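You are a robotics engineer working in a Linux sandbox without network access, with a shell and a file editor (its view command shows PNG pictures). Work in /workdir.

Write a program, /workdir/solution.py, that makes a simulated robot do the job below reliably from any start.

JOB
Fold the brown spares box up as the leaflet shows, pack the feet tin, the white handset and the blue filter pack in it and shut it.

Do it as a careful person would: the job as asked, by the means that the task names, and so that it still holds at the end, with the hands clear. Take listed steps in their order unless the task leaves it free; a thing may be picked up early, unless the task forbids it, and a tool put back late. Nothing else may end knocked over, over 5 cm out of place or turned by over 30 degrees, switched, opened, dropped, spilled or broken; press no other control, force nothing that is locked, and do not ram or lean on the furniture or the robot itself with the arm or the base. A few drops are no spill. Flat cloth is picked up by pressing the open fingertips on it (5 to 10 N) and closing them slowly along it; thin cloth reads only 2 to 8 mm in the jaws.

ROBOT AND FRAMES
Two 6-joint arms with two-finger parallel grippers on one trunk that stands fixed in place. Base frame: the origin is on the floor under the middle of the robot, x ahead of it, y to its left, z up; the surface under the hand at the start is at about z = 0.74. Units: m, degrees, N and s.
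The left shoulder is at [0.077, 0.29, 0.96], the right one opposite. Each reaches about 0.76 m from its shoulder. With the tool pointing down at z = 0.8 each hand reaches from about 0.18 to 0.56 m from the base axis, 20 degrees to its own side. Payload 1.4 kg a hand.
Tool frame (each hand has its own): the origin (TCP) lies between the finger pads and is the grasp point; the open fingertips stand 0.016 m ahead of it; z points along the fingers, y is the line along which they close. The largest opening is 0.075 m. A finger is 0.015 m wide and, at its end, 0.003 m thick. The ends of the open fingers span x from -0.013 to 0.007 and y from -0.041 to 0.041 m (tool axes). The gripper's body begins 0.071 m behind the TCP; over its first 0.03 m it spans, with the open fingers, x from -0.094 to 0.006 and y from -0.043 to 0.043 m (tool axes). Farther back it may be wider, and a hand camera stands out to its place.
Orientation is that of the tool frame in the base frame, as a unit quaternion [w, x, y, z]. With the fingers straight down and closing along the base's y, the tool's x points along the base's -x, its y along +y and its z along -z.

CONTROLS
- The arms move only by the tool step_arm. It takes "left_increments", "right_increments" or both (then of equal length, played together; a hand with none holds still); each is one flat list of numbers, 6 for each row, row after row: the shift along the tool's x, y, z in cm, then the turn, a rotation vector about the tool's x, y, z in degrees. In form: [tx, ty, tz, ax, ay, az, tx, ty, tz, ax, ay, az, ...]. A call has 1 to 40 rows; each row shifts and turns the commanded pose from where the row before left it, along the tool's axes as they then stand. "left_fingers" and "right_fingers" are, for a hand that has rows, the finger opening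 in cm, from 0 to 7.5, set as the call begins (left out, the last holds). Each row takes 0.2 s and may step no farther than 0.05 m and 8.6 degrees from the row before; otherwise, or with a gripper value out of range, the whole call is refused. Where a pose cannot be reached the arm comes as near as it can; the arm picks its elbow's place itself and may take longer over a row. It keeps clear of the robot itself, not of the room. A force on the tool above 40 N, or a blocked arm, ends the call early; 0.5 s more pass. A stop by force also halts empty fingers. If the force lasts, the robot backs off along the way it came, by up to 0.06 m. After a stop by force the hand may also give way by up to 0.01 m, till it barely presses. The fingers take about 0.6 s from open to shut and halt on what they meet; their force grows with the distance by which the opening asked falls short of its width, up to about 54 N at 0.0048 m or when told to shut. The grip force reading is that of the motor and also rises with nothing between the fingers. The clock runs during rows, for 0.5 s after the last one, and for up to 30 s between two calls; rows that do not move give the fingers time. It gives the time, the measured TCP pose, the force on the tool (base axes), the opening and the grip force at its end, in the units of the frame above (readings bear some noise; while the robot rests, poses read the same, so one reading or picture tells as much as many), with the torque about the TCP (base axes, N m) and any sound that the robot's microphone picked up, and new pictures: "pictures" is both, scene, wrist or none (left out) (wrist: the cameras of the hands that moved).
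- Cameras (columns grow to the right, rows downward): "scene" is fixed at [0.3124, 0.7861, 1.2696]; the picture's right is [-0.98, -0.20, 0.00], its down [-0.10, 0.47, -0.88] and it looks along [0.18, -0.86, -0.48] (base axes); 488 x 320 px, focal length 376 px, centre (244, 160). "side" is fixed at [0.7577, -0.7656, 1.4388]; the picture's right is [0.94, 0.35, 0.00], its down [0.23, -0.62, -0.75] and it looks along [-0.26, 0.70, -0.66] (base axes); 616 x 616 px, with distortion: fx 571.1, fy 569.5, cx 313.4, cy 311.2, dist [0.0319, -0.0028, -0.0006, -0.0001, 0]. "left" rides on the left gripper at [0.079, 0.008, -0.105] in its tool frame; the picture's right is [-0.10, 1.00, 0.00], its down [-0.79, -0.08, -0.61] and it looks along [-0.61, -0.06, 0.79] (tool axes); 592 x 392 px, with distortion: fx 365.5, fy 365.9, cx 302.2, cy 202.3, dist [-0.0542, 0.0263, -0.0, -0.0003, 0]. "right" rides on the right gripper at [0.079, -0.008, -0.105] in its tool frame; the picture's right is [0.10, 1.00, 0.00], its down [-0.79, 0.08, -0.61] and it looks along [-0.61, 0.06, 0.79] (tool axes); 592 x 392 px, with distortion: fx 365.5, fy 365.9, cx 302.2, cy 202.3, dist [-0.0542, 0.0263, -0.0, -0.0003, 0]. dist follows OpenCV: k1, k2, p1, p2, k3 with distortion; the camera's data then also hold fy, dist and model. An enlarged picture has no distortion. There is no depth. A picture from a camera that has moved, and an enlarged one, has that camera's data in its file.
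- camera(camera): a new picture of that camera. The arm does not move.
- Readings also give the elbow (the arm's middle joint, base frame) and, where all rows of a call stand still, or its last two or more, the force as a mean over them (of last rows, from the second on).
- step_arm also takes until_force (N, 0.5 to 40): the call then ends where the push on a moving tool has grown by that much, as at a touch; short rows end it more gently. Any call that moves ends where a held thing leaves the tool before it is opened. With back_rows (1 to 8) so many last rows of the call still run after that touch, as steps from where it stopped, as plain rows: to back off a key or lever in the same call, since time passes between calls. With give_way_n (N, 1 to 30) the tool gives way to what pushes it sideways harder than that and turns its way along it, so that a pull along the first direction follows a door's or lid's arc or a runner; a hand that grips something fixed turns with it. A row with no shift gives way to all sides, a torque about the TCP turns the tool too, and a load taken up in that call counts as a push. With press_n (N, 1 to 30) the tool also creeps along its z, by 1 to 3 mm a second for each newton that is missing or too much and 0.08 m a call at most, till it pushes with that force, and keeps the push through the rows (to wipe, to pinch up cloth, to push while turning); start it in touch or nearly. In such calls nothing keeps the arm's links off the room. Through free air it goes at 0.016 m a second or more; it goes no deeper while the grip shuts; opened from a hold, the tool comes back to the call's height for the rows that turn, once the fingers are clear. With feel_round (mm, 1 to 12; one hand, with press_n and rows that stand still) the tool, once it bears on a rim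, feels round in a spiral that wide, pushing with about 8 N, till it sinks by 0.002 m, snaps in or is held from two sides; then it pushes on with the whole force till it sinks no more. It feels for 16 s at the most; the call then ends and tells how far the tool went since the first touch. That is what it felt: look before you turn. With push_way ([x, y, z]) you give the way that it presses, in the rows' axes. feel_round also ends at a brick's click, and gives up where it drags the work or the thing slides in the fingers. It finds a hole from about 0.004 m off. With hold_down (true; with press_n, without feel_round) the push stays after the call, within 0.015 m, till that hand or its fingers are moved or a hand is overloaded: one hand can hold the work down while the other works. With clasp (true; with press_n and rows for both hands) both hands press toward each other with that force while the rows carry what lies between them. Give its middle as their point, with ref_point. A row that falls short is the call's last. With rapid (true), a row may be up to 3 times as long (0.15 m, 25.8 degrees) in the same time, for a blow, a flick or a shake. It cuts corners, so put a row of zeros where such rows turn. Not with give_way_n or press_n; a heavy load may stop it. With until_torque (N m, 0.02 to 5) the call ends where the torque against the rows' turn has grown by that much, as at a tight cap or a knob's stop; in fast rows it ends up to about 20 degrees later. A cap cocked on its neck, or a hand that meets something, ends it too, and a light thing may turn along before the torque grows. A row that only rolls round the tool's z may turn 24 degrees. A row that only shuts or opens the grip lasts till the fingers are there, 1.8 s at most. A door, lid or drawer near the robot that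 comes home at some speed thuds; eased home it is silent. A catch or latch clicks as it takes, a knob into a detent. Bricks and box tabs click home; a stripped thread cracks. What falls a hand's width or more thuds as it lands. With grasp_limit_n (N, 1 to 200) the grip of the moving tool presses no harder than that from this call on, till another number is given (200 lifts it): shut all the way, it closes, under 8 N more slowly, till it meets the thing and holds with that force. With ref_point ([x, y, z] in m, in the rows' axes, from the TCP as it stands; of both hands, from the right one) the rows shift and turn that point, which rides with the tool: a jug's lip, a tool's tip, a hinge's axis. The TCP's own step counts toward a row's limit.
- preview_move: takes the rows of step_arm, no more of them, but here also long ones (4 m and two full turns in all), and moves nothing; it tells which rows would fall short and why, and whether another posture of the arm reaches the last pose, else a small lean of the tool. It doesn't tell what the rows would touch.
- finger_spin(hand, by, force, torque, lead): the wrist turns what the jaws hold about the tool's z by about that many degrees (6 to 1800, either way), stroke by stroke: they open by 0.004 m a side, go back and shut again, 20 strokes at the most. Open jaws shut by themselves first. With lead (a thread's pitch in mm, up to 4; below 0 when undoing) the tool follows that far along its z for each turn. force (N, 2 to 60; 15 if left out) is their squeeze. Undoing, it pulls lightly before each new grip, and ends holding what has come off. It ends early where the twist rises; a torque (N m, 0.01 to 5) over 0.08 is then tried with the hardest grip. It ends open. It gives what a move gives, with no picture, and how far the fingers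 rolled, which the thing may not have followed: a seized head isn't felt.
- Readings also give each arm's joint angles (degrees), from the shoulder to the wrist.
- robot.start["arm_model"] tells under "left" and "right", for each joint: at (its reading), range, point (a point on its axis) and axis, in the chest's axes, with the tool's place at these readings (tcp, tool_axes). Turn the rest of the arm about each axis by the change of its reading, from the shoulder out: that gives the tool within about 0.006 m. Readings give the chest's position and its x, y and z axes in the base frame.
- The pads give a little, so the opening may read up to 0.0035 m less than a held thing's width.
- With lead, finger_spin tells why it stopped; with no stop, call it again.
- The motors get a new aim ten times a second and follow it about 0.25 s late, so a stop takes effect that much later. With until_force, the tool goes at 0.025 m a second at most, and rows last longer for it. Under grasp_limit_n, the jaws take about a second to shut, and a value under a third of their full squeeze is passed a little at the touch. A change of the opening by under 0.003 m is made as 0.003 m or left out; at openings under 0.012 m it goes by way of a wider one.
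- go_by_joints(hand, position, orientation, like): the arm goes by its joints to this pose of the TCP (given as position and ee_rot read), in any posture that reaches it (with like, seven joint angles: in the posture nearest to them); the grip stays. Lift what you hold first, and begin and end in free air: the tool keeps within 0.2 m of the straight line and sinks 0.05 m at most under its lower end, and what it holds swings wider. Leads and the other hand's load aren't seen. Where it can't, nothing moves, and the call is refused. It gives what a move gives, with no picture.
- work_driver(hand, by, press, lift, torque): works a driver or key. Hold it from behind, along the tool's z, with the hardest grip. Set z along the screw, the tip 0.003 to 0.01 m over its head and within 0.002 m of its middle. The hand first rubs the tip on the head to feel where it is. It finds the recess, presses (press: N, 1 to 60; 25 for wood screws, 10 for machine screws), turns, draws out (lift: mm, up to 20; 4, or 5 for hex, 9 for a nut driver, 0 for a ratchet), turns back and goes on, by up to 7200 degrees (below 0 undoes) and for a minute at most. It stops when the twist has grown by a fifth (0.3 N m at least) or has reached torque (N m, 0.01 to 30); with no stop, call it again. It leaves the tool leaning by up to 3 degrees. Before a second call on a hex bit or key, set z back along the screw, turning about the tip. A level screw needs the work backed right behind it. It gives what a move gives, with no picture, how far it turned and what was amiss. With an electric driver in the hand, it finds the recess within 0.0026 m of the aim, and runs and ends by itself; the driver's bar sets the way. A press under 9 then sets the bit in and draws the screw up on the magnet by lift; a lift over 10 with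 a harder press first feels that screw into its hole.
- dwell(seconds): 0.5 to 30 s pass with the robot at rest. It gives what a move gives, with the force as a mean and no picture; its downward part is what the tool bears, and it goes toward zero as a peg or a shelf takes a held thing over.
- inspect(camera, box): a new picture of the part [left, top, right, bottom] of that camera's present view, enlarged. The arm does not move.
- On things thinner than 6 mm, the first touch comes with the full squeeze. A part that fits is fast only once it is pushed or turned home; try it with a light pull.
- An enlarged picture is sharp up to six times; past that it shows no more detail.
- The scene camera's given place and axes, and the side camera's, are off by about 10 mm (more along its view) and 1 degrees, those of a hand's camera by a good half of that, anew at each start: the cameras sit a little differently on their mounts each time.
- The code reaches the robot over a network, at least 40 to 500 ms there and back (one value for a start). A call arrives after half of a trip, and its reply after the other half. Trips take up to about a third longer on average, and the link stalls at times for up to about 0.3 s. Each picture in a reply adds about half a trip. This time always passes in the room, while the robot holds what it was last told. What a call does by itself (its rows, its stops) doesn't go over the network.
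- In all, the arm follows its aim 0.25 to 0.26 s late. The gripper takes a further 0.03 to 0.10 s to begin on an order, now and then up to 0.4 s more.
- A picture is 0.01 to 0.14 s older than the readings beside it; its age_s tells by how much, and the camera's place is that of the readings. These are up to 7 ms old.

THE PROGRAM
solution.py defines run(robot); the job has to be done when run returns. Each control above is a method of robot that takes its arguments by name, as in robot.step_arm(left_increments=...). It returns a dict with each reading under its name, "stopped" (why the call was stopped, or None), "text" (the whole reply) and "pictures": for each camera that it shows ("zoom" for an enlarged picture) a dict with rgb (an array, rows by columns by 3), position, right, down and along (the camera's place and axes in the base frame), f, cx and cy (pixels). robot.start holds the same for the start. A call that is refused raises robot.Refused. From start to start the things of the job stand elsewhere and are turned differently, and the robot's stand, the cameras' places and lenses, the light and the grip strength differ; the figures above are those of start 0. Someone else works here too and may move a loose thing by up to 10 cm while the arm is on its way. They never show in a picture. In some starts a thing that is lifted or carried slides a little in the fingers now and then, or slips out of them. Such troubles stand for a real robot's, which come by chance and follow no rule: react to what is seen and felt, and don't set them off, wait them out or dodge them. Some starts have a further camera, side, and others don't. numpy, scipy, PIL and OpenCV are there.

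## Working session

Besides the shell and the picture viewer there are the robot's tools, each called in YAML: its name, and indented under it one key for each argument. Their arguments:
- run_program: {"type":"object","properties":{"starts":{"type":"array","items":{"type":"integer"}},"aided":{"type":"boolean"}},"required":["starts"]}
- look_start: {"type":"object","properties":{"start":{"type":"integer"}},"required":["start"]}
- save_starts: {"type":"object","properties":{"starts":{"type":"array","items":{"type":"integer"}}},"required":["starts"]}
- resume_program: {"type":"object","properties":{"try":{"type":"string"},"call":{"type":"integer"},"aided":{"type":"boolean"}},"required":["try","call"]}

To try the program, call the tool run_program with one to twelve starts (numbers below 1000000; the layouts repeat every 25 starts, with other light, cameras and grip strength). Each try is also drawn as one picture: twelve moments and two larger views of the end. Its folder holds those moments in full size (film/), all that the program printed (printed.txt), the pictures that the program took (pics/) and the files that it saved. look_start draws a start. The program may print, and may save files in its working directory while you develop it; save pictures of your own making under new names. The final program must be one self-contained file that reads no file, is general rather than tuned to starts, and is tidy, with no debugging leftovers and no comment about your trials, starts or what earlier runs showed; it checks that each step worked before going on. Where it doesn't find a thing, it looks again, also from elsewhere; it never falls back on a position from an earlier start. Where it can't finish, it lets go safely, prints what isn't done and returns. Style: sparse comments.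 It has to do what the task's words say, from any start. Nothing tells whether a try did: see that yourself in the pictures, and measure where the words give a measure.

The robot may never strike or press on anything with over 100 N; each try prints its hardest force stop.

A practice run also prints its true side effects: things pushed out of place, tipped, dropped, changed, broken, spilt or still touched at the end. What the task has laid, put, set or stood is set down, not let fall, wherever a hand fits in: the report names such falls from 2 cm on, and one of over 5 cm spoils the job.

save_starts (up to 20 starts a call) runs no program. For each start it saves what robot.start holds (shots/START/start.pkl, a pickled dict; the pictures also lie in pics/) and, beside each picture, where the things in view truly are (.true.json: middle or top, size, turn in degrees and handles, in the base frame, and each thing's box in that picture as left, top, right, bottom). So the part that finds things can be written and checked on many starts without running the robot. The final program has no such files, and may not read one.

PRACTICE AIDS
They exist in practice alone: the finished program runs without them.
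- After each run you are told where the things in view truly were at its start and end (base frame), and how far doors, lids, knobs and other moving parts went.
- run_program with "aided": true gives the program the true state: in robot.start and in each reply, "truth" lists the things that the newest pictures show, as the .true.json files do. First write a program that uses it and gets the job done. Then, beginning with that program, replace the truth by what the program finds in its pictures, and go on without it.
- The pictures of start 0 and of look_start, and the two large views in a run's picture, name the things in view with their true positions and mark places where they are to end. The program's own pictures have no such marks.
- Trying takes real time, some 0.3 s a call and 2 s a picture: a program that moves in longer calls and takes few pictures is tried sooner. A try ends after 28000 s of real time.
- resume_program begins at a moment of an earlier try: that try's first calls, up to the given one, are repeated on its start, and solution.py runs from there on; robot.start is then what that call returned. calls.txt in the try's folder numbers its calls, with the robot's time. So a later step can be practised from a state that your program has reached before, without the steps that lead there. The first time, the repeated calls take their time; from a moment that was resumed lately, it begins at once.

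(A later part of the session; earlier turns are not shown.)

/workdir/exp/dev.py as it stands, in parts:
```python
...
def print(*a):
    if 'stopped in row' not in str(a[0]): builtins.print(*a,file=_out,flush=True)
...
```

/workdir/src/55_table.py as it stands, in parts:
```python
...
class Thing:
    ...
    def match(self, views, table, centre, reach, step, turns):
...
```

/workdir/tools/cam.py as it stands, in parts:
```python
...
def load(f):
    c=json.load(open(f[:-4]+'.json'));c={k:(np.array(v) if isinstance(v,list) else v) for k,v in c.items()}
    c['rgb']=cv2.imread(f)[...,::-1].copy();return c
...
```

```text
truly, at the end (base frame, m): brown spares box middle [0.428, 0.104, 0.742], turned -177.0 degrees; feet tin middle [0.391, 0.432, 0.752], turned 167.0 degrees; brown spares box inside top [0.429, 0.102, 0.743], turned -177.0 degrees; white handset middle [0.526, 0.434, 0.748], turned -26.0 degrees; blue filter pack middle [0.663, -0.268, 0.75], turned 69.0 degrees; brown spares box right side middle [0.319, 0.097, 0.742], turned to 0.2 degrees (shut 90.0, open 0.0); brown spares box right front ear middle [0.313, 0.209, 0.742], turned to 0.5 degrees (shut 90.0, open 0.0); brown spares box right back ear middle [0.326, -0.011, 0.742], turned to 0.6 degrees (shut 90.0, open 0.0); brown spares box front wall middle [0.422, 0.213, 0.742], turned to 0.0 degrees (shut 90.0, open 0.0); brown spares box wall top middle [0.421, 0.239, 0.742], turned to 0.1 degrees (shut 90.0, open 0.0); brown spares box back wall middle [0.435, -0.005, 0.742], turned to -0.0 degrees (shut 90.0, open 0.0); brown spares box inner wall middle [0.419, 0.264, 0.742], turned to 0.1 degrees (shut 90.0, open 0.0); brown spares box left side middle [0.525, 0.109, 0.762], turned to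 62.4 degrees (shut 90.0, open 0.0); brown spares box lid flap middle [0.447, -0.209, 0.742], turned to 0.0 degrees (shut 90.0, open 0.0); folded orange t-shirt middle [0.433, -0.358, 0.771], turned -89.0 degrees; brown spares box left front ear middle [0.518, 0.221, 0.762], turned to 0.5 degrees (shut 90.0, open 0.0)
truly, parts that move: brown spares box right back ear turns from 90 (shut) to 0 (open) degrees: 0 at the start, 0 to 0.7 on the way, 0.6 at the end; brown spares box right front ear turns from 90 (shut) to 0 (open) degrees: -0 at the start, -0 to 0.5 on the way, 0.5 at the end; brown spares box right side turns from 90 (shut) to 0 (open) degrees: 0 at the start, 0 to 0.2 on the way, 0.2 at the end; brown spares box inner wall turns from 90 (shut) to 0 (open) degrees: 0 at the start, 0 to 0.1 on the way, 0.1 at the end; brown spares box wall top turns from 90 (shut) to 0 (open) degrees: 0 at the start, 0 to 0.1 on the way, 0.1 at the end; brown spares box front wall turns from 90 (shut) to 0 (open) degrees: -0 at the start, -0 to 0.1 on the way, 0 at the end; brown spares box right lid wing turns from 90 (shut) to 0 (open) degrees: 0 at the start, 0 to 0.1 on the way, 0.1 at the end; brown spares box back wall turns from 90 (shut) to 0 (open) degrees: -0 at the start, -0 to 0.4 on the way, -0 at the end

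start 20: the program ran to its end; ended at 158 s after 113 calls; force stops 0; side effects: sb box is still touched; ft tee is still touched; picture: runs/059_start20/film.png
truly, at the start (base frame, m): brown spares box middle [0.316, -0.091, 0.742], turned 16.0 degrees; feet tin middle [0.254, 0.312, 0.752], turned 23.0 degrees; brown spares box inside top [0.316, -0.089, 0.743], turned 16.0 degrees; white handset middle [0.418, 0.247, 0.748], turned -100.0 degrees; blue filter pack middle [0.63, -0.354, 0.75], turned 41.0 degrees; brown spares box front wall middle [0.346, -0.196, 0.742], turned to -0.0 degrees (shut 90.0, open 0.0); brown spares box wall top middle [0.353, -0.221, 0.742], turned to -0.0 degrees (shut 90.0, open 0.0); brown spares box inner wall middle [0.36, -0.246, 0.742], turned to -0.0 degrees (shut 90.0, open 0.0); brown spares box left front ear middle [0.242, -0.228, 0.742], turned to -0.0 degrees (shut 90.0, open 0.0); brown spares box right front ear middle [0.451, -0.169, 0.743], turned to 2.0 degrees (shut 90.0, open 0.0); brown spares box lid middle [0.258, 0.114, 0.742], turned to 0.0 degrees (shut 90.0, open 0.0); brown spares box left side middle [0.211, -0.121, 0.742], turned to 0.0 degrees (shut 90.0, open 0.0); brown spares box right side middle [0.421, -0.061, 0.742], turned to 0.0 degrees (shut 90.0, open 0.0); brown spares box back wall middle [0.287, 0.014, 0.742], turned to 0.0 degrees (shut 90.0, open 0.0); brown spares box left lid wing middle [0.162, 0.09, 0.741], turned to 0.0 degrees (shut 90.0, open 0.0); brown spares box right lid wing middle [0.353, 0.144, 0.742], turned to -0.0 degrees (shut 90.0, open 0.0)
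truly, at the end (base frame, m): brown spares box middle [0.309, -0.1, 0.741], turned 18.0 degrees; feet tin middle [0.254, 0.312, 0.752], turned 23.0 degrees; brown spares box inside top [0.308, -0.098, 0.743], turned 18.0 degrees; white handset middle [0.418, 0.247, 0.748], turned -100.0 degrees; blue filter pack middle [0.63, -0.354, 0.75], turned 41.0 degrees; brown spares box right front ear middle [0.448, -0.171, 0.742], turned to 0.6 degrees (shut 90.0, open 0.0); orange t-shirt middle [0.561, -0.173, 0.764], its own corners (two of the hem, then the upper outer ends) [[0.49, -0.189, 0.741], [0.563, -0.176, 0.741], [0.619, -0.271, 0.741], [0.505, -0.09, 0.741]], the middle of its top edge [0.648, -0.193, 0.745], 22% lying open; brown spares box back wall middle [0.274, 0.004, 0.742], turned to 0.1 degrees (shut 90.0, open 0.0); brown spares box right side middle [0.412, -0.065, 0.742], turned to 0.5 degrees (shut 90.0, open 0.0); brown spares box left side middle [0.205, -0.134, 0.742], turned to 0.1 degrees (shut 90.0, open 0.0); brown spares box right back ear middle [0.378, 0.038, 0.742], turned to 0.3 degrees (shut 90.0, open 0.0); brown spares box left back ear middle [0.171, -0.031, 0.742], turned to 1.0 degrees (shut 90.0, open 0.0); brown spares box front wall middle [0.344, -0.203, 0.742], turned to 0.1 degrees (shut 90.0, open 0.0); brown spares box wall top middle [0.352, -0.228, 0.742], turned to 0.0 degrees (shut 90.0, open 0.0); brown spares box inner wall middle [0.36, -0.252, 0.742], turned to 0.0 degrees (shut 90.0, open 0.0); brown spares box lid middle [0.241, 0.103, 0.742], turned to -0.2 degrees (shut 90.0, open 0.0)
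truly, parts that move: brown spares box front wall turns from 90 (shut) to 0 (open) degrees: -0 at the start, -0.4 to 0.2 on the way, 0.1 at the end; brown spares box wall top turns from 90 (shut) to 0 (open) degrees: -0 at the start, -0 to -0 on the way, 0 at the end; brown spares box inner wall turns from 90 (shut) to 0 (open) degrees: -0 at the start, -0 to -0 on the way, 0 at the end; brown spares box left front ear turns from 90 (shut) to 0 (open) degrees: -0 at the start, -0.1 to -0 on the way, -0.1 at the end; brown spares box right front ear turns from 90 (shut) to 0 (open) degrees: 2 at the start, 0.6 to 2.6 on the way, 0.6 at the end; brown spares box lid turns from 90 (shut) to 0 (open) degrees: 0 at the start, -0.2 to 0 on the way, -0.2 at the end; brown spares box left side turns from 90 (shut) to 0 (open) degrees: 0 at the start, 0 to 0.1 on the way, 0.1 at the end; brown spares box right side turns from 90 (shut) to 0 (open) degrees: 0 at the start, 0 to 0.5 on the way, 0.5 at the end

start 17: the program ran to its end; ended at 1760 s after 1333 calls; force stops 0; side effects: none; picture: runs/059_start17/film.png
truly, at the start (base frame, m): brown spares box middle [0.323, 0.026, 0.741], turned -168.0 degrees; feet tin middle [0.288, 0.267, 0.752], turned 79.0 degrees; brown spares box inside top [0.324, 0.024, 0.743], turned -168.0 degrees; white handset middle [0.469, 0.334, 0.748], turned -110.0 degrees; blue filter pack middle [0.714, -0.306, 0.75], turned 127.0 degrees; brown spares box back wall middle [0.346, -0.081, 0.741], turned to -0.0 degrees (shut 90.0, open 0.0); brown spares box right back ear middle [0.239, -0.102, 0.741], turned to 0.0 degrees (shut 90.0, open 0.0); brown spares box lid middle [0.367, -0.183, 0.741], turned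 to -0.0 degrees (shut 90.0, open 0.0); brown spares box right lid wing middle [0.27, -0.206, 0.741], turned to 0.0 degrees (shut 90.0, open 0.0); brown spares box right side middle [0.217, 0.004, 0.741], turned to 0.0 degrees (shut 90.0, open 0.0); brown spares box left back ear middle [0.452, -0.058, 0.741], turned to 0.0 degrees (shut 90.0, open 0.0); brown spares box inner wall middle [0.291, 0.183, 0.741], turned to 0.0 degrees (shut 90.0, open 0.0); brown spares box wall top middle [0.296, 0.158, 0.741], turned to 0.0 degrees (shut 90.0, open 0.0); brown spares box left lid wing middle [0.464, -0.166, 0.741], turned to 0.0 degrees (shut 90.0, open 0.0); brown spares box front wall middle [0.301, 0.133, 0.741], turned to -0.0 degrees (shut 90.0, open 0.0); brown spares box left front ear middle [0.408, 0.158, 0.741], turned to -0.0 degrees (shut 90.0, open 0.0)
truly, at the end (base frame, m): brown spares box middle [0.391, 0.084, 0.741], turned -179.0 degrees; feet tin middle [0.408, 0.099, 0.755], turned -85.0 degrees; brown spares box inside top [0.391, 0.082, 0.743], turned -179.0 degrees; white handset middle [0.469, 0.334, 0.748], turned -110.0 degrees; blue filter pack middle [0.714, -0.306, 0.75], turned 127.0 degrees; brown spares box wall top middle [0.39, 0.168, 0.786], turned to 90.8 degrees (shut 90.0, open 0.0); brown spares box inner wall middle [0.39, 0.164, 0.764], turned to 88.3 degrees (shut 90.0, open 0.0); brown spares box front wall middle [0.39, 0.171, 0.764], turned to 89.4 degrees (shut 90.0, open 0.0); brown spares box left front ear middle [0.449, 0.168, 0.764], turned to 89.6 degrees (shut 90.0, open 0.0); brown spares box left side middle [0.478, 0.085, 0.764], turned to 89.2 degrees (shut 90.0, open 0.0); brown spares box right front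 ear middle [0.333, 0.167, 0.764], turned to 89.6 degrees (shut 90.0, open 0.0); brown spares box right side middle [0.305, 0.083, 0.764], turned to 90.1 degrees (shut 90.0, open 0.0); brown spares box left back ear middle [0.454, 0.001, 0.764], turned to 88.5 degrees (shut 90.0, open 0.0); brown spares box right back ear middle [0.331, -0.001, 0.764], turned to 88.0 degrees (shut 90.0, open 0.0); brown spares box back wall middle [0.393, -0.025, 0.741], turned to 0.0 degrees (shut 90.0, open 0.0); folded orange t-shirt middle [0.333, -0.458, 0.771], turned -89.0 degrees
truly, parts that move: brown spares box back wall turns from 90 (shut) to 0 (open) degrees: -0 at the start, -0 to 0.1 on the way, 0 at the end; brown spares box right back ear turns from 90 (shut) to 0 (open) degrees: 0 at the start, -62.6 to 168.4 on the way, 88 at the end; brown spares box lid turns from 90 (shut) to 0 (open) degrees: -0 at the start, -0.1 to 0.1 on the way, -0 at the end; brown spares box right lid wing turns from 90 (shut) to 0 (open) degrees: 0 at the start, 0 to 156.2 on the way, 83.7 at the end; brown spares box right side turns from 90 (shut) to 0 (open) degrees: 0 at the start, 0 to 159 on the way, 90.1 at the end; brown spares box left back ear turns from 90 (shut) to 0 (open) degrees: 0 at the start, -22.4 to 172 on the way, 88.5 at the end; brown spares box inner wall turns from 90 (shut) to 0 (open) degrees: 0 at the start, -0.1 to 111 on the way, 88.3 at the end; brown spares box wall top turns from 90 (shut) to 0 (open) degrees: 0 at the start, 0 to 98.2 on the way, 90.8 at the end

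start 11: the program ran to its end; ended at 2127 s after 1648 calls; force stops 0; side effects: none; picture: runs/059_start11/film.png
truly, at the start (base frame, m): brown spares box middle [0.482, 0.05, 0.741], turned 160.0 degrees; feet tin middle [0.63, 0.345, 0.752], turned -61.0 degrees; brown spares box inside top [0.481, 0.048, 0.743], turned 160.0 degrees; white handset middle [0.409, 0.289, 0.748], turned -88.0 degrees; blue filter pack middle [0.684, -0.303, 0.75], turned -180.0 degrees; brown spares box right back ear middle [0.343, -0.016, 0.741], turned to 0.0 degrees (shut 90.0, open 0.0); brown spares box right lid wing middle [0.316, -0.121, 0.741], turned to 0.0 degrees (shut 90.0, open 0.0); brown spares box right side middle [0.379, 0.086, 0.741], turned to 0.0 degrees (shut 90.0, open 0.0); brown spares box lid middle [0.41, -0.151, 0.741], turned to -0.0 degrees (shut 90.0, open 0.0); brown spares box back wall middle [0.445, -0.053, 0.741], turned to -0.0 degrees (shut 90.0, open 0.0); brown spares box right front ear middle [0.416, 0.191, 0.741], turned to -0.0 degrees (shut 90.0, open 0.0); brown spares box lid flap middle [0.377, -0.245, 0.741], turned to 0.0 degrees (shut 90.0, open 0.0); brown spares box front wall middle [0.518, 0.153, 0.741], turned to -0.0 degrees (shut 90.0, open 0.0); brown spares box left lid wing middle [0.503, -0.188, 0.741], turned to 0.0 degrees (shut 90.0, open 0.0); brown spares box wall top middle [0.527, 0.177, 0.741], turned to 0.0 degrees (shut 90.0, open 0.0); brown spares box left back ear middle [0.548, -0.089, 0.741], turned to 0.0 degrees (shut 90.0, open 0.0)
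truly, at the end (base frame, m): brown spares box middle [0.422, 0.207, 0.741], turned -177.0 degrees; feet tin middle [0.446, 0.227, 0.755], turned -20.0 degrees; brown spares box inside top [0.422, 0.205, 0.743], turned -177.0 degrees; white handset middle [0.405, 0.314, 0.748], turned -87.0 degrees; blue filter pack middle [0.378, 0.222, 0.753], turned 4.0 degrees; brown spares box wall top middle [0.417, 0.29, 0.787], turned to 85.8 degrees (shut 90.0, open 0.0); brown spares box front wall middle [0.417, 0.294, 0.764], turned to 89.4 degrees (shut 90.0, open 0.0); brown spares box inner wall middle [0.417, 0.286, 0.765], turned to 93.3 degrees (shut 90.0, open 0.0); brown spares box left front ear middle [0.474, 0.293, 0.763], turned to 89.6 degrees (shut 90.0, open 0.0); brown spares box right side middle [0.335, 0.202, 0.764], turned to 89.1 degrees (shut 90.0, open 0.0); brown spares box left side middle [0.508, 0.212, 0.764], turned to 91.6 degrees (shut 90.0, open 0.0); brown spares box right back ear middle [0.365, 0.12, 0.764], turned to 89.1 degrees (shut 90.0, open 0.0); brown spares box left back ear middle [0.487, 0.128, 0.763], turned to 91.7 degrees (shut 90.0, open 0.0); brown spares box back wall middle [0.428, 0.103, 0.756], turned to 40.9 degrees (shut 90.0, open 0.0); folded orange t-shirt middle [0.433, -0.458, 0.771], turned -89.0 degrees; folded orange t-shirt middle [0.431, -0.455, 0.75], turned -91.0 degrees
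truly, parts that move: brown spares box right back ear turns from 90 (shut) to 0 (open) degrees: 0 at the start, -22.6 to 172 on the way, 89.1 at the end; brown spares box right lid wing turns from 90 (shut) to 0 (open) degrees: 0 at the start, 0 to 161.8 on the way, 88.9 at the end; brown spares box right side turns from 90 (shut) to 0 (open) degrees: 0 at the start, 0 to 146.7 on the way, 89.1 at the end; brown spares box lid turns from 90 (shut) to 0 (open) degrees: -0 at the start, -0.4 to 42.5 on the way, 18.4 at the end; brown spares box back wall turns from 90 (shut) to 0 (open) degrees: -0 at the start, -0 to 90.6 on the way, 40.9 at the end; brown spares box right front ear turns from 90 (shut) to 0 (open) degrees: -0 at the start, -22.4 to 172 on the way, 89.6 at the end; brown spares box lid flap turns from 90 (shut) to 0 (open) degrees: 0 at the start, 0 to 112.9 on the way, 54.5 at the end; brown spares box front wall turns from 90 (shut) to 0 (open) degrees: -0 at the start, -0.1 to 90.6 on the way, 89.4 at the end
```

```bash
cd /workdir; for s in 3 12 13 15 18 22 23 24 19 20 17 11; do echo "#### $s: $(grep -E '^(==|FAILED|end)' runs/059_start$s/out.txt | cut -c1-60 | tr '\n' ';')"; done
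```

```text
#### 3: == survey 28 2min;== free 28 2min;== sides 332 19min;== ears 452 29min;== front 808 48min;== creased 1124 62min;== packed 1210 68min;== shut 1291 73min;end 06:51 08:04 1291 cpu 106 at=380,108,-93.5 front=89 ridge;
#### 12: == survey 28 2min;== free 28 2min;== sides 303 15min;== ears 423 23min;== front 666 37min;== creased 955 51min;== packed 1119 59min;== shut 1214 66min;end 06:51 07:57 1214 cpu 98 at=397,131,-92.3 front=89 ridge=;
#### 13: == survey 28 2min;== free 28 2min;== sides 420 20min;== ears 592 31min;end 06:52 07:39 897 cpu 88 at=408,123,-90.7 front=89 ridge=9;
#### 15: == survey 28 2min;== free 57 16min;== sides 309 27min;== ears 453 36min;== front 838 56min;== creased 1214 71min;== packed 1299 76min;FAILED REAL TIME LIMIT;end 06:52 08:12 1361 cpu 112 at=385,74,-93.0 front=89 ridge=;
#### 18: == survey 28 2min;== free 28 2min;== sides 333 16min;== ears 477 24min;== front 924 46min;== creased 1398 66min;== packed 1533 72min;FAILED REAL TIME LIMIT;end 06:52 08:12 1669 cpu 143 at=440,143,-97.0 front=89 ridge;
#### 22: == survey 28 2min;== free 28 2min;== sides 346 19min;== ears 490 29min;== front 772 46min;== creased 1332 72min;== packed 1417 76min;FAILED REAL TIME LIMIT;end 06:52 08:12 1488 cpu 129 at=401,90,-91.9 front=89 ridge=;
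#### 23: == survey 28 2min;== free 28 2min;FAILED REAL TIME LIMIT;end 06:52 08:12 1299 cpu 194 at=243,198,-81.7 sF=52;
#### 24: == survey 28 2min;== free 28 2min;== sides 385 17min;== ears 553 27min;end 06:52 07:35 916 cpu 85 at=395,107,-88.4 front=89 ridge=9;
#### 19: == survey 28 2min;== free 113 74min;FAILED REAL TIME LIMIT;end 06:51 08:11 260 cpu 27 at=416,101,-87.0 eNb=1 sF=62 eFb=;
#### 20: == survey 28 2min;FAILED REAL TIME LIMIT;end 06:51 08:12 113 cpu 17 at=306,-100,108.0 eNb=1 eFf=1;
#### 17: == survey 28 2min;== free 28 2min;== sides 384 22min;== ears 504 32min;== front 850 55min;== creased 1302 79min;FAILED REAL TIME LIMIT;end 06:52 08:12 1333 cpu 114 at=392,83,-89.4 front=89 ridge=;
#### 11: == survey 28 2min;== free 28 2min;== sides 347 16min;== ears 515 26min;== front 887 44min;== creased 1239 58min;== packed 1359 64min;FAILED REAL TIME LIMIT;end 06:51 08:11 1648 cpu 167 at=426,207,-86.6 front=89 ridge;
```

```bash
cd /workdir; for s in 13 24; do echo "#### $s"; sed -n '/== ears/,$p' runs/059_start$s/out.txt | cut -c1-170; done; echo "#### 23"; head -30 runs/059_start23/out.txt | cut -c1-170
```

```text
#### 13
== ears 592 31min
592 lifting > at=407,103,-90.3 inner=7   
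623 lifting > at=408,107,-90.3 inner=8   
654 lifting > at=408,113,-90.4 inner=9   
687 lifting > at=407,120,-90.3 inner=14   
720 lifting > at=407,124,-90.5 inner=20   
753 setting > at=407,124,-90.3 sN=86   
778 setting > at=407,124,-90.4 sF=87   
803 crease_ridge > at=407,123,-90.4 front=19 ridge=45 !inner=16  
   STOP [('roll_front', 1613)] +895  the held thing left the tool; the commanded pose is

  File "solution.py", line 1869, in repeat
  File "solution.py", line 2048, in attempt
  File "solution.py", line 1743, in attempt
  File "solution.py", line 1628, in roll_front
  File "solution.py", line 1210, in squeeze
  File "solution.py", line 2071, in go
  File "solution.py", line 1198, in go
  File "solution.py", line 350, in move
TypeError: Value after * must be an iterable, not NoneType

end 06:52 07:39 897 cpu 88 at=408,123,-90.7 front=89 ridge=91 inner=70 sN=90 eNf=90 eNb=90 sF=91 wF=1 eFf=90 eFb=96
#### 24
== ears 553 27min
553 lifting > at=392,106,-87.3 inner=6   
582 lifting > at=392,109,-87.3 inner=8   
613 lifting > at=393,112,-87.3 inner=9   
646 lifting > at=392,116,-87.3 inner=13   
679 lifting > at=392,120,-87.3 inner=17   
706 slide 398,100,-90.0 > at=395,103,-88.7   
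720 lifting > at=395,107,-88.9 inner=22 !ridge=4  
751 setting > at=394,107,-88.8 sN=90   
774 setting > at=394,106,-88.8 sF=89   
797 crease_ridge > at=395,106,-88.7 front=21 ridge=45 !inner=17  
locking the front wall: the finger rode over the wall
843 roll_front > at=396,106,-88.8 front=46 ridge=18 inner=50 !ridge=47 !inner=17  
   STOP [('roll_front', 1613)] +914  the held thing left the tool; the commanded pose is

  File "solution.py", line 1869, in repeat
  File "solution.py", line 2048, in attempt
  File "solution.py", line 1743, in attempt
  File "solution.py", line 1628, in roll_front
  File "solution.py", line 1210, in squeeze
  File "solution.py", line 2071, in go
  File "solution.py", line 1198, in go
  File "solution.py", line 350, in move
TypeError: Value after * must be an iterable, not NoneType

end 06:52 07:35 916 cpu 85 at=395,107,-88.4 front=89 ridge=98 inner=57 sN=92 eNf=90 eNb=94 sF=90 eFf=90 eFb=91
#### 23
found 521,78,-125.5 agree 0.96 532,82,-125.8 edge 0.349 tin=477,380,80 hand=476,283,-170 pack=719,-292,116
== survey 28 2min
== free 28 2min
30 park > at=522,79,-125.6  hand=521,320,-170 
51 slide 426,92,-90.0 > at=446,89,-99.5   
65 slide 426,92,-90.0 > at=433,91,-93.3   
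79 raising > at=434,91,-93.4 sF=19   
   STOP [('pinch', 1463)] +118  the force on the tool passed its limit at 40 N (the
106 raising > at=424,91,-92.6 sF=31   
138 raising > at=425,92,-92.6 sF=60   
   heard thud
171 raising > at=253,114,-92.0 sN=42 !at10,-82,-10.3 !sN=0 !sF=52  agree 0.14/8
sliding the box: left hand would fall short: row 6, 7, 8 (row 6: the arm would meet the robot's body; short by 0.003 m and 0.0 degrees; no clear posture reaches the last 
right hand would fall short: row 7, 8 (row 7: the arm would meet the robot's body; short by 0.004 m and 1.0 degrees; no clear posture reaches the last pose from here; it 
208 slide 426,92,-90.0 > at=252,70,-91.9 !at9,-127,-10.2  agree 0.11/8
sliding the box: left hand would fall short: row 6, 7, 8 (row 6: the arm would meet the robot's body; short by 0.004 m and 1.0 degrees; no clear posture reaches the last 
right hand would fall short: row 7 (row 7: the arm would meet the robot's body; short by 0.003 m and 0.0 degrees; no clear posture reaches the last pose from here; it doe
225 slide 426,92,-90.0 > at=252,65,-92.0 !at9,-132,-10.3  agree 0.11/8
sliding the box: left hand would fall short: row 5, 6, 7, 8 (row 5: the arm would meet the robot's body; short by 0.003 m and 1.0 degrees; no clear posture reaches the la
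242 slide 426,92,-90.0 > at=252,63,-92.0 !at9,-134,-10.3  agree 0.10/8
sliding the box: left hand would fall short: row 5, 6, 7, 8 (row 5: the arm would meet the robot's body; short by 0.003 m and 1.0 degrees; no clear posture reaches the la
259 slide 426,92,-90.0 > at=252,65,-91.9 !at9,-131,-10.2  agree 0.12/8
sliding the box: left hand would fall short: row 5, 6, 7, 8 (row 5: the arm would meet the robot's body; short by 0.004 m and 1.0 degrees; no clear posture reaches the la
276 slide 426,92,-90.0 > at=252,64,-92.0 !at9,-133,-10.3  agree 0.11/8
sliding the box: left hand would fall short: row 5, 6, 7, 8 (row 5: the arm would meet the robot's body; short by 0.004 m and 1.0 degrees; no clear posture reaches the la
293 slide 426,92,-90.0 > at=252,62,-92.0 !at9,-134,-10.3  agree 0.10/8
sliding the box: left hand would fall short: row 5, 6, 7, 8 (row 5: the arm would meet the robot's body; short by 0.003 m and 1.0 degrees; no clear posture reaches the la
310 slide 426,92,-90.0 > at=251,9,-91.4 !at8,-187,-9.7  agree 0.12/8
sliding the box: left hand would fall short: row 5, 6, 7, 8 (row 5: the arm would meet the robot's body; short by 0.004 m and 1.0 degrees; no clear posture reaches the la
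327 slide 426,92,-90.0 > at=252,51,-91.8 !at9,-146,-10.1  agree 0.10/8
```

```bash
cd /workdir; for s in 18 22 11; do echo "#### $s"; sed -n '/== creased/,$p' runs/059_start$s/out.txt | cut -c1-190; done; for s in 19 20; do echo "#### $s"; cat runs/059_start$s/out.txt | cut -c1-170; done; head -8 runs/059_start15/out.txt | cut -c1-170
```

```text
#### 18
== creased 1398 66min
1402 fetch >   tin=435,120,159 
1429 fetch >   hand=406,51,-180 
1458 fetch > at=371,131,-81.7  pack=368,114,88!369,130,92 agree 0.95/8
1506 pack=376,129,92!369,130,92
1506 fetch > at=372,131,-81.7  hand=380,86,-172 pack=327,152,-82!325,165,-81 
1533 pack=327,160,99
== packed 1533 72min
1535 tin=404,186,129
1535 park > at=372,131,-81.6  tin=379,270,46 
1556 slide 398,100,-90.0 > at=395,104,-88.3  hand=397,61,-180 
1574 pack=358,138,93
1574 park > at=394,104,-88.2  pack=309,229,93 
making room: the blue filter pack is not in the jaws
1599 park > at=393,102,-87.7  pack=328,230,93 
1617 raise_lid > at=405,113,-90.8 back=-2 lid=12 flap=42 !lid=-3 !flap=58 hand=396,97,177 pack=314,276,111 
FAILED REAL TIME LIMIT
end 06:52 08:12 1669 cpu 143 at=440,143,-97.0 front=89 ridge=89 inner=90 back=3 lid=12 flap=30 sN=90 wN=85 eNf=90 eNb=89 sF=89 wF=92 eFf=90 eFb=93
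#### 22
== creased 1332 72min
1336 fetch > at=404,89,-90.2  tin=435,113,180 
1363 fetch > at=405,88,-90.3  hand=402,46,-180 
1388 FOLD+1-4
1392 FOLD+0+0
1392 fetch > at=402,89,-90.1  pack=364,115,-90!356,116,90 
== packed 1417 76min
1417 raise_lid > at=401,90,-91.4 back=20 lid=6 flap=46 !back=5 !lid=24 !eFb=79 pack=353,113,88 agree 0.80/4
FAILED REAL TIME LIMIT
end 06:52 08:12 1488 cpu 129 at=401,90,-91.9 front=89 ridge=89 inner=90 back=3 lid=34 flap=46 sN=89 wN=90 eNf=90 eNb=92 sF=89 wF=87 eFf=90 eFb=92
#### 11
== creased 1239 58min
1259 tin=634,348,120
1259 fetch > at=411,94,-88.0  tin=437,120,159 
1288 fetch > at=412,94,-88.1  hand=413,48,0 
  plan carry right lean=0.6 tilt=-6 0 0 along=-0.31 0 room=-184
1317 fetch > at=412,93,-88.2  pack=576,-302,92!519,-304,-87 
1333 pack=521,-305,93
1333 fetch > at=411,94,-88.0  pack=368,112,93 
== packed 1359 64min
1359 raise_lid > at=410,94,-90.0 back=21 lid=4 flap=52 !lid=-0  
1391 shut_lid > at=416,119,-89.9 back=48 lid=20 flap=-2 !back=59 !flap=55 pack=372,136,90 agree 0.89/8
1447 hand=416,70,0
1447 park > at=415,117,-89.7  hand=410,253,2 
shutting the lid: left hand would fall short: row 5 (row 5: the arm would meet the other arm; short by 0.007 m and 0.0 degrees; another posture of the arm reaches the last pose)
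1468 shut_lid > at=426,176,-88.0 lid=22 !back=74 !flap=54 !wF=81 tin=450,203,160 hand=412,286,3 pack=382,195,92 agree 0.82/8
making room: the white handset is not in the jaws
1505 park > at=426,181,-87.4 !back=44  agree 0.77/8
making room: the white handset is not in the jaws
1528 park > at=426,184,-87.4 !at0,-3,-0.2 pack=382,203,93 agree 0.69/8
1551 hand=412,295,3
making room: the white handset is not in the jaws
1551 park > at=426,187,-86.9 !at-0,-4,0.0  agree 0.68/8
making room: the white handset is not in the jaws
1574 park > at=426,190,-87.1 !at0,-5,-0.2  agree 0.66/8
1597 hand=412,304,3
making room: the white handset is not in the jaws
1597 park > at=424,198,-86.6 !at-1,-5,0.2 pack=381,217,93 agree 0.66/8
making room: the white handset is not in the jaws
1620 park > at=425,202,-86.7 !at-1,-5,-0.0  agree 0.64/8
1643 hand=411,315,3
FAILED REAL TIME LIMIT
end 06:51 08:11 1648 cpu 167 at=426,207,-86.6 front=89 ridge=86 inner=93 back=41 lid=18 flap=54 sN=89 wN=89 eNf=90 eNb=89 sF=92 wF=81 eFf=90 eFb=92
#### 19
found 441,118,-69.3 agree 0.98 454,121,-69.0 edge 0.262 tin=381,432,165 hand=518,434,64 pack=649,-271,159
== survey 28 2min
28 draw_out 401,108,-75.1 PIN 640,-20,1 > at=422,111,-65.8   
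56 draw_out 392,101,-71.5 PIN 628,-14,1 > at=413,106,-63.4   
82 draw_out 383,96,-69.2 PIN 637,-14,1 FIRM > at=361,93,-58.4  ORAN-4-2 agree 0.84/4
== free 113 74min
113 slide 398,100,-90.0 > at=383,105,-74.7   
127 slide 398,100,-90.0 > at=392,102,-82.2   
141 slide 398,100,-90.0 > at=394,101,-85.8   
155 raising > at=395,101,-85.8 sF=17   
182 raising > at=395,101,-86.0 sF=34   
209 raising > at=396,101,-85.9 sF=63   
242 slide 422,100,-90.0 > at=416,101,-87.0   
FAILED REAL TIME LIMIT
end 06:51 08:11 260 cpu 27 at=416,101,-87.0 eNb=1 sF=62 eFb=1
#### 20
found 314,-91,105.7 agree 0.99 316,-91,106.1 edge 0.142 tin=252,312,22 hand=418,246,-10 pack=628,-356,132
== survey 28 2min
28 draw_out 284,-101,99.9 PIN 487,-161,1 > at=307,-98,109.0   
drawing the box out: left hand would fall short: row 2, 3 (row 2: the arm would meet the robot's body; short by 0.012 m and 3.0 degrees; no clear posture reaches the last
59 draw_out 277,-108,103.2 PIN 493,-164,1 FIRM > at=307,-100,108.4   
drawing the box out: left hand would fall short: row 2, 3, 4 (row 2: the arm would meet the robot's body; short by 0.022 m and 4.0 degrees; no clear posture reaches the l
FAILED REAL TIME LIMIT
end 06:51 08:12 113 cpu 17 at=306,-100,108.0 eNb=1 eFf=1
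found 434,-9,-92.7 agree 0.97 435,-9,-93.2 edge 0.223 tin=396,290,74 hand=514,375,-170 pack=636,-351,56
== survey 28 2min
28 draw_out 394,21,-89.9 PIN 580,-74,1 > at=407,11,-89.2   
== free 57 16min
57 slide 398,68,-90.0 > at=401,59,-90.6   
71 raising > at=403,59,-90.8 sF=14   
98 raising > at=402,59,-90.8 sF=31   
125 raising > at=403,59,-91.0 sF=68   
```

```bash
cd /workdir; cat > /tmp/s.py <<'E'
import re,sys
for s in sys.argv[2:]:
    o=[]
    for l in open(f'runs/{sys.argv[1]}_start{s}/out.txt'):
        m=re.match(r'(\d+) (\w+)( [-\d,.]+)? > (.*)',l)
        if l.startswith('== creased'): break
        if m:
            w=[x for x in m[4].split() if re.match(r'!?(s[NF]|w[NF]|flap|inner|front|e[NF][fb])=',x) and x.split('=')[1] not in('1','-0','-1','0')]
            k=m[2]
            o.append('/' if k=='slide' else (k[:4]+':' if k in('park','roll_front') else '')+(','.join(w).replace('inner','i').replace('flap','f').replace('=','') or '.'))
        elif 'STOP' in l: o.append('STOP')
        elif l.startswith('  plan'): o.append('P')
        elif re.match(r'[a-z ]+:',l): o.append('['+l.split(':')[1][:28]+']')
    print(s,' '.join(o))
E
python3 /tmp/s.py 059 3 12 13 15 18 22 24 17 11; python3 - <<'E'
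import pickle
L=pickle.load(open('/workdir/runs/059_start13/log.pkl','rb'))
print(L[895][2]['stopped'])
E
```

```text
3 / sF17 STOP sF32 sF65 / sN15 STOP sN30 / sN61 sF91,eFf-22,eFb-23 sN91,eNf-34,eNb-35 sN82,eNb89 sF80,eFb85 eFb92 sN76,eNf90 sF76,eFf88 park:. i10 i16 i25,!i19 sN92 sF91 front22 [ the wall has not rolled ove] roll:front50,i53,!i16 roll:front89,i94,!i89 / / / wF18 wF36 wF89 P wN15 P wN32 P wN81 P wN93 f17 f37
12 / STOP sF17 sF33 sF62 sN18 sN32 sN64 / sF88,eFf-10,eFb-11 sN90,eNf-27,eNb-27 sN79,eNb89 sF74,eFb80 sF73,eFb89 sN77,eNf89 sF72,eFf86 i9 i18 i29,!i25 sN91 sF87 front24,!i21 roll:front82,i90,!front89 front90,sN90,eNf90,sF90,wF16,eFf90 wF31,!wF35 wF86 wN17 wN37 wN84 wN88 / f17 f36
13 / sF17 sF36,!sF31 sF12 sF31 sF62 / sN15 sN29 sN60 sF80 sF87,eFf-9,eFb-9 sN80 sN90,eNf-22,eNb-24 sN77,eNb88 sF73,eFb82 sF71,eFb86,!eFb90 sF72,eFb98 sN73,eNf89 sF75,eFf77 sF70,eFf89 i7 i8 i9 i14 i20 sN86 sF87 front19,!i16 STOP
15 / sF14 sF31 sF68 sN20,!sN15 sN32 sN59 sF87,eFf-5,eFb-6 sN86,eNf-14,eNb-17 sN74,eNb89 sF71,eFb82 eFb85,!eFb90 sF69,eFb97 sN69,eNf88 sF70,eFf88 park:. i7 i9 i13 i19 i26,!i21 sN86 sF86 front21 [ the finger rode over the wa] roll:front41,i39,!i20,!eFb91 roll:front90,i91 i90,sN90,eNf90,sF90,eFf90 wF13,!wF18 wF34 wF83 wF93 wN4 wN14,!wN18 wN35 wN79 wN92 f19 f38
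18 park:. / sF13 sF36,!sF32 sF64 / sN19 sN30 / sN64 sF85,eFf-5,eFb-5 sN87,eNf-17,eNb-17 sN78,eNb88 sF73,eFb86 sF69,eFb87 eFb93 sN75,eNf88 sF68,eFf84 park:. i6 i7,!i2 i9,!i3 i10,!i5 / i16,!i7 i17,!i9 park:. i21,!i10 sN89 sF83 front19 roll:front82,i92,!front89,!sF89,!eFf90 front90,i90,sN90,eNf90,sF90,eFf90 . wF13 wF30 wF81 wF93 wN-2 . wN-2 / wN13 wN34 wN78 wN86 f18 f34
22 park:. / . sF14 sF33 sF68 / sN13 sN30 sN60 sF83 sN84,eNf-8,eNb-9 sN85,eNb11 sN68,eNb92 sF71,eFb82,!eFb86 sF68,eFb92 sN66,eNf90 sF67,eFf90 i8 i13,!i8 i18,!i12 i20,!i15 sN84 sF82 front19 roll:front88,i109,!i90,!sN89,!sF90,!eFb74 front90,i90,sN90,sF90 . wF8 wF18 wF30,!wF36 wF80 wF87 wN-2 . . . . wN14 / wN33 wN80 wN90 f18 f37
24 sF16 sF32 sF65 sN9 sN15,!sN19 sN30 sN55 sF79 / sF89,eFf-11,eFb-12 sN77 sN90,eNf-31,eNb-32 sN79,eNb86 eNb93 sF76,eFb82 sF73,eFb87,!eFb92 eFb92,!eFb96 sN74,eNf89 sF75,eFf83 i6 i8 i9 i13 i17 / i22 sN90 sF89 front21,!i17 [ the finger rode over the wa] roll:front46,i50,!i17 STOP
17 park:. / sF14 sF29 sF66 / / sN12 sN27 P sN54 sF86,eFf-6,eFb-8 sN82,eNf-4,eNb-6 sN91,eNf-32,eNb-34 sN82,eNb89 sF71,eFb79,!eFb83 sF69,eFb89 sN72,eNf86,!eNf92 sF72,eFf89 i9 i13,!i3 i16,!i5 i19,!i6 i21,!i7 sN88 sF86 front21 [ the finger rode over the wa] roll:front48,i38,!i9 roll:front88,i93,!i88 / / . wF10 / / / wF26,!wF31 wF83 wF88 / wN5 wN19 wN39 wN86 . f13,!f17 f32
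11 / / sF15 sF33 sF60 sN16 sN30 / P sN57 sF82 sF93,eFf-28,eFb-28 sN83,eNf-6,eNb-8 sN67,eNb89 sF82,eFb77 eFb87 eFb93 sN66,eNf91 eFf82 sF79,eFf89 park:. i5 i8 i14 i16 i19 sN83 sF93 front20 roll:front90,i92,!sN89 i90,sN90,eNf90,sF90,wF2,eFf90 wF16 wF33,!wF37 wF82 wF87 wN20 STOP wN37 / wN83 wN89 f20 f39
stopped in row 3 (left hand): the held thing left the tool; the commanded pose is now the measured one
```

```bash
cd /workdir; cat tools/calls.py; cat tools/show.py; python3 tools/calls.py 059.23 171 200 | cut -c1-200
```

```text
exec(open('/workdir/tools/lib.py').read())
# calls.py run a b [panel names]: tips in the box frame as then believed
R=Run(sys.argv[1]);a,b=map(int,sys.argv[2:4]);l=[l for l in R.looks if l['n']>a][0];B=box_frame(*l['before'][0],l['mirror']);n0=R.shots[0]['n']-R.shots[0]['i'];A=R.arms;A.cal=l['cal'];T={}
for i,(n,k,r) in enumerate(R.log):
    T.update({t['name'][17:]:t for t in r.get('truth',[]) if t['name'].startswith('brown')})
    if n!='step_arm' or not a<=i+n0<=b: continue
    A.reading=r;o=[]
    for h in HANDS:
        if h+'_increments' in k:
            A.way[h]=np.zeros(6);p,M=A.pose(h);z=M[:,2]@B.axes
            o.append('%s %s ln%.0f,%.0f w%.1f%s g%.0f F%s'%(h[0],','.join('%.1f'%v for v in B.local(p)),*np.degrees(np.arctan2(z[:2],-z[2])),A.opening(h),'(%.0f)'%(10*k[h+'_fingers']) if h+'_fingers' in k else '',r[h+'_finger_force'],','.join('%.0f'%v for v in r[h+'_force']@B.axes)))
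    print(i+n0,*o,*['%.0f'%T[x]['now'] for x in sys.argv[4:]],r.get('heard') or '')
exec(open('/workdir/tools/lib.py').read())
# show.py run scale call call ... : looks with believed (green) and true (blue) outline
R=Run(sys.argv[1]);k=float(sys.argv[2]);ims=[];L=[]
for n in sys.argv[3:]:
    n,_,w=n.partition(':');l=[l for l in R.looks if l['n']>int(n)][0];R.arms.cal=dict(l['cal'])
    for i,x in enumerate(l['shots']):
        if w and str(i) not in w: continue
        v=R.view(x);b=Box();b.mirror=l['mirror'];b.place,b.angles=l['after'];ims.append(overlay(v,b,k));L.append('%d %s %.2f'%(x['n'],x['hand'],b.agreement([v])))
mont(ims,'view/a.png',min(len(ims),int(2.7/k)),1,L)
171 l 50.6,-215.6,190.0 ln0,0 w74.9(75) g0 F-3,0,0 r 18.8,342.2,193.1 ln-0,0 w74.5(75) g0 F-3,-1,1 
173 l 110.8,-42.5,75.9 ln-4,4 w74.9(75) g0 F-3,1,-1 
175 l 108.6,-40.5,7.4 ln-5,4 w74.9 g0 F0,1,1 
177 l 102.5,-41.7,-1.3 ln-5,4 w74.9 g0 F3,1,2 
179 l 107.5,-42.7,-4.7 ln-4,4 w74.9 g0 F2,-1,20 
181 l 142.9,-67.4,-29.3 ln3,-3 w57.3(57) g0 F0,0,1 
183 l 143.0,-68.0,-29.5 ln3,-3 w51.5(51) g0 F0,-1,0 thud
185 l 143.4,-68.2,-29.6 ln3,-3 w45.6(46) g0 F0,0,2 
187 l 143.2,-68.3,-29.7 ln3,-3 w39.4(40) g0 F1,0,1 
189 l 137.8,-95.6,-32.3 ln25,-5 w33.5(34) g0 F2,-1,1 
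191 l 162.0,-95.3,-13.0 ln21,-4 w47.6(47) g0 F-2,1,-0 
193 l 188.9,-96.1,-14.1 ln15,-4 w61.2(61) g0 F-2,-0,-1 
195 l 183.0,-88.1,-9.6 ln5,-1 w74.9(75) g0 F-2,-0,-1 
197 l 147.5,-72.2,83.8 ln-2,2 w74.9 g0 F0,2,-0 
198 l 152.6,-74.4,83.2 ln-1,2 w74.9 g0 F-0,1,-0 
199 l 152.5,-74.4,83.3 ln-1,2 w74.9(75) g0 F0,1,-1 
200 l 144.1,-72.2,99.4 ln-2,2 w74.9 g0 F1,1,-1 
```

```bash
cd /workdir; python3 tools/calls.py 059.18 1458 1490 | cut -c1-120; python3 - <<'E'
import pickle
L=pickle.load(open('/workdir/runs/059_start18/log.pkl','rb'))
last={}
for i in range(1425,1490):
    for t in L[i][2].get('truth',[]):
        if t['name'] in('brown spares box','blue filter pack','feet tin','white handset'):
            v=(*[round(1000*x) for x in t['centre']],round(t['yaw']))
            if max(abs(a-b) for a,b in zip(last.get(t['name'],(0,0,0,0)),v))>2: print(i,t['name'][-4:],v,end='; ');last[t['name']]=v
E
```

```text
1458 r -129.5,392.6,129.4 ln-8,-0 w75.1(75) g0 F5,-1,-1 
1460 r -178.1,329.1,73.3 ln-16,39 w75.1(75) g0 F5,2,-1 
1462 r -201.7,397.4,46.2 ln-16,39 w75.1 g0 F-1,0,1 
1464 r -202.1,397.0,10.2 ln-16,39 w75.1 g0 F-1,-1,1 
1466 r -198.8,397.3,2.4 ln-16,39 w45.0(0) g12 F1,-0,3 
1468 r -197.2,397.4,70.8 ln-15,38 w45.0 g13 F0,-1,-2 
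1470 r 41.7,-30.0,74.9 ln8,-40 w45.0 g12 F-3,-3,-1 
1471 r 40.9,-32.5,29.1 ln8,-41 w45.0 g12 F-0,-0,3 
1472 r 38.0,-38.4,27.6 ln7,-42 w45.0 g12 F0,2,8 
1473 r 37.0,-36.1,23.9 ln7,-42 w55.1(55) g0 F2,1,0 
1475 r 37.7,-28.3,106.9 ln7,-40 w55.1 g0 F0,-0,-0 
1476 l 78.7,-332.9,191.4 ln-1,-1 w75.1 g0 F3,0,-2 
1478 l -6.7,-132.8,188.7 ln-1,0 w75.1(75) g0 F2,-1,0 r 56.1,181.1,191.0 ln0,0 w75.1(75) g0 F-0,-2,-1 
1480 l 34.3,-219.5,188.5 ln-1,-0 w75.1(75) g0 F-3,1,1 r 40.4,336.6,192.8 ln-0,0 w75.1(75) g0 F-2,-0,0 
1482 l 20.4,-130.8,189.5 ln-1,0 w75.1(75) g0 F3,-1,-0 r 35.7,191.8,189.1 ln0,-0 w75.1(75) g0 F3,2,-1 
1484 l 55.9,-204.3,189.4 ln-1,0 w75.1(75) g0 F-3,0,1 r 14.2,344.8,191.2 ln-0,0 w75.1(75) g0 F-3,-1,1 
1486 r 85.9,444.4,188.0 ln-0,0 w75.1 g0 F-2,0,-0 
1488 l 82.9,-46.0,139.4 ln-1,1 w75.1(75) g0 F-0,-0,1 
1490 l -137.9,-144.6,169.2 ln-14,2 w75.1(75) g0 F4,0,-2 
1425  box (413, 94, 741, -179); 1425  tin (442, 118, 755, 160); 1425 dset (539, 299, 748, 49); 1425 pack (622, -298, 750, -168); 1439 dset (537, 299, 810, 49); 1441 dset (414, 50, 816, 90); 1442 dset (414, 50, 763, 90); 1443 dset (414, 50, 752, 91); 1468 pack (618, -298, 816, -167); 1470  box (379, 130, 741, -172); 1470  tin (408, 157, 755, 165); 1470 dset (386, 86, 751, 97); 1470 pack (374, 120, 820, 3); 1471 pack (376, 123, 776, 3); 1472  tin (409, 161, 755, 166); 1472 pack (379, 129, 776, 3); 
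```

```bash
cd /workdir; echo 22; python3 tools/calls.py 059.22 1417 1446 'back wall' lid 'lid flap' 'left back ear' 'right back ear' | cut -c1-120; echo 11;  python3 tools/calls.py 059.11 1391 1440 'back wall' lid 'lid flap' 'left lid wing' 'right lid wing' | cut -c1-150
```

```text
22
1417 l 81.5,-51.4,142.5 ln-0,1 w75.0(75) g0 F1,-1,1 0 -0 36 75 92 
1419 l -33.2,-29.2,126.6 ln-1,0 w0.0(0) g38 F3,-2,-1 0 -0 36 75 92 
1421 l -26.8,-28.2,42.8 ln1,-0 w0.0 g39 F1,-0,1 0 -0 36 75 92 
1423 l -30.1,-27.0,30.4 ln-0,0 w0.0 g39 F-1,0,1 0 -0 36 75 92 
1425 l -26.8,-31.0,24.4 ln0,-0 w0.0 g38 F-1,1,12 0 -0 36 75 92 
1427 r 32.1,326.1,88.2 ln-17,-31 w40.0(40) g0 F-0,0,1 0 -0 36 75 92 
1429 r 28.9,323.0,15.7 ln-18,-32 w40.0 g0 F1,-0,2 0 -0 36 75 92 
1431 r 31.3,304.4,14.7 ln-17,-32 w40.0 g0 F-2,0,-2 0 -0 36 75 92 
1433 r 29.5,302.3,16.2 ln-18,-31 w3.4(0) g20 F-2,0,-0 0 0 60 75 92 
1435 r 32.6,287.7,21.2 ln-18,24 w2.2 g50 F1,2,0 0 2 111 75 92 
1437 r 34.7,128.5,223.8 ln-17,11 w2.5 g25 F2,5,-8 0 60 13 78 92 
1439 r 36.9,250.3,138.9 ln-16,4 w2.5 g25 F-2,-4,-1 0 31 50 79 92 
1441 r 32.6,251.9,141.7 ln-17,3 w44.3(44) g0 F-3,-2,-1 0 24 46 79 92 
1443 r 30.1,311.9,194.3 ln-18,5 w44.3 g0 F-3,-2,1 5 24 46 79 92 
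1444 l -25.7,-29.5,26.7 ln1,1 w0.0 g39 F-1,-0,4 5 24 46 79 92 
1445 l -31.7,-28.4,103.4 ln-1,2 w0.0 g38 F0,0,-2 5 24 46 79 92 
11
1391 l 37.2,-220.7,191.9 ln-0,-0 w75.0(75) g0 F-2,-0,1 r 31.2,334.6,191.2 ln-0,-0 w74.7(75) g0 F-3,-1,0 24 -0 54 86 89 
1393 l -20.3,-31.7,124.4 ln1,42 w0.0(0) g44 F2,-1,0 24 -0 54 86 89 
1395 l -20.0,-29.1,40.1 ln1,42 w0.0 g44 F-1,-0,1 24 -0 54 86 89 
1397 l -23.5,-28.4,28.5 ln0,42 w0.0 g44 F-0,-1,1 24 -0 54 86 89 
1399 l -23.9,-32.9,24.7 ln-0,41 w0.0 g44 F-2,1,7 24 -0 54 86 89 
1401 r 1.0,295.9,98.0 ln-2,-45 w0.0(0) g44 F1,0,0 24 -0 54 86 89 
1403 r 1.0,259.9,49.7 ln-2,-45 w0.0 g44 F-2,0,-1 24 -0 54 86 89 
1405 r 4.3,4.1,141.8 ln-1,-21 w0.0 g44 F4,4,0 24 40 54 86 89 
1407 l -24.6,-31.5,27.3 ln-0,41 w0.0 g44 F-1,-1,2 24 40 54 86 89 
1409 l -0.7,-147.9,111.8 ln-1,31 w0.0 g44 F-4,-1,0 91 40 54 86 89 
1411 r -0.8,-22.5,135.9 ln-3,-23 w0.0 g44 F4,7,8 91 42 54 85 89 
1413 l 3.3,-92.5,130.4 ln-0,21 w29.4(30) g0 F1,-7,-0 91 42 70 84 89 
1415 l 3.2,-81.0,113.2 ln-0,22 w29.7 g0 F-0,-3,1 91 42 103 84 89 
1417 r 12.3,112.2,31.3 ln-1,-21 w0.0 g44 F0,0,1 57 24 103 83 89 
1419 r 10.0,91.7,33.7 ln-2,-21 w0.0 g43 F4,1,1 64 25 103 83 89 
1421 l 2.0,-41.2,94.4 ln0,31 w30.0 g0 F0,-1,1 r 14.5,80.7,36.6 ln-1,-22 w0.0 g44 F2,2,-0 68 25 103 83 89 
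1423 l 0.6,-45.0,76.4 ln0,40 w30.0 g0 F-1,-1,2 68 25 103 83 89 
1425 l 2.4,-64.9,55.8 ln-0,5 w30.0 g0 F2,-1,-1 r 6.0,91.4,35.2 ln-3,-21 w0.0 g44 F-2,-2,-1 65 25 103 83 89 
1427 l 7.0,-70.5,38.9 ln1,-1 w30.0 g0 F2,-1,-0 65 25 103 83 89 
1429 r 9.5,105.0,30.1 ln-2,-21 w0.0 g44 F-4,-1,-1 59 25 103 83 89 
1430 r 9.5,104.8,29.7 ln-2,-21 w0.0 g43 F-0,-1,0 59 25 103 83 89 
1431 r 4.9,111.6,100.6 ln-3,-22 w0.0 g44 F0,0,-1 59 25 55 83 89 
1432 r 2.1,182.8,109.5 ln-4,-21 w0.0 g44 F-4,-1,-0 59 21 55 83 89 
1433 l 5.3,-70.5,39.4 ln1,-1 w30.0 g0 F-0,0,-0 59 21 55 83 89 
1434 l 5.3,-69.6,39.6 ln1,-1 w60.0(60) g0 F-2,1,-0 59 21 55 83 89 
1435 l 3.3,-69.4,99.9 ln-0,-0 w60.0 g0 F1,-0,-2 59 21 55 83 89 
1437 l -5.8,-132.9,192.0 ln-0,0 w75.0(75) g0 F0,-0,-2 r 13.4,334.0,189.0 ln0,0 w74.8(75) g0 F0,-0,-2 59 21 55 83 89 
1439 l 39.5,-219.4,193.5 ln-0,-0 w75.0(75) g0 F-2,-1,1 r 31.4,337.0,190.2 ln0,0 w74.8(75) g0 F-3,-1,1 59 21 55 83 89 
```

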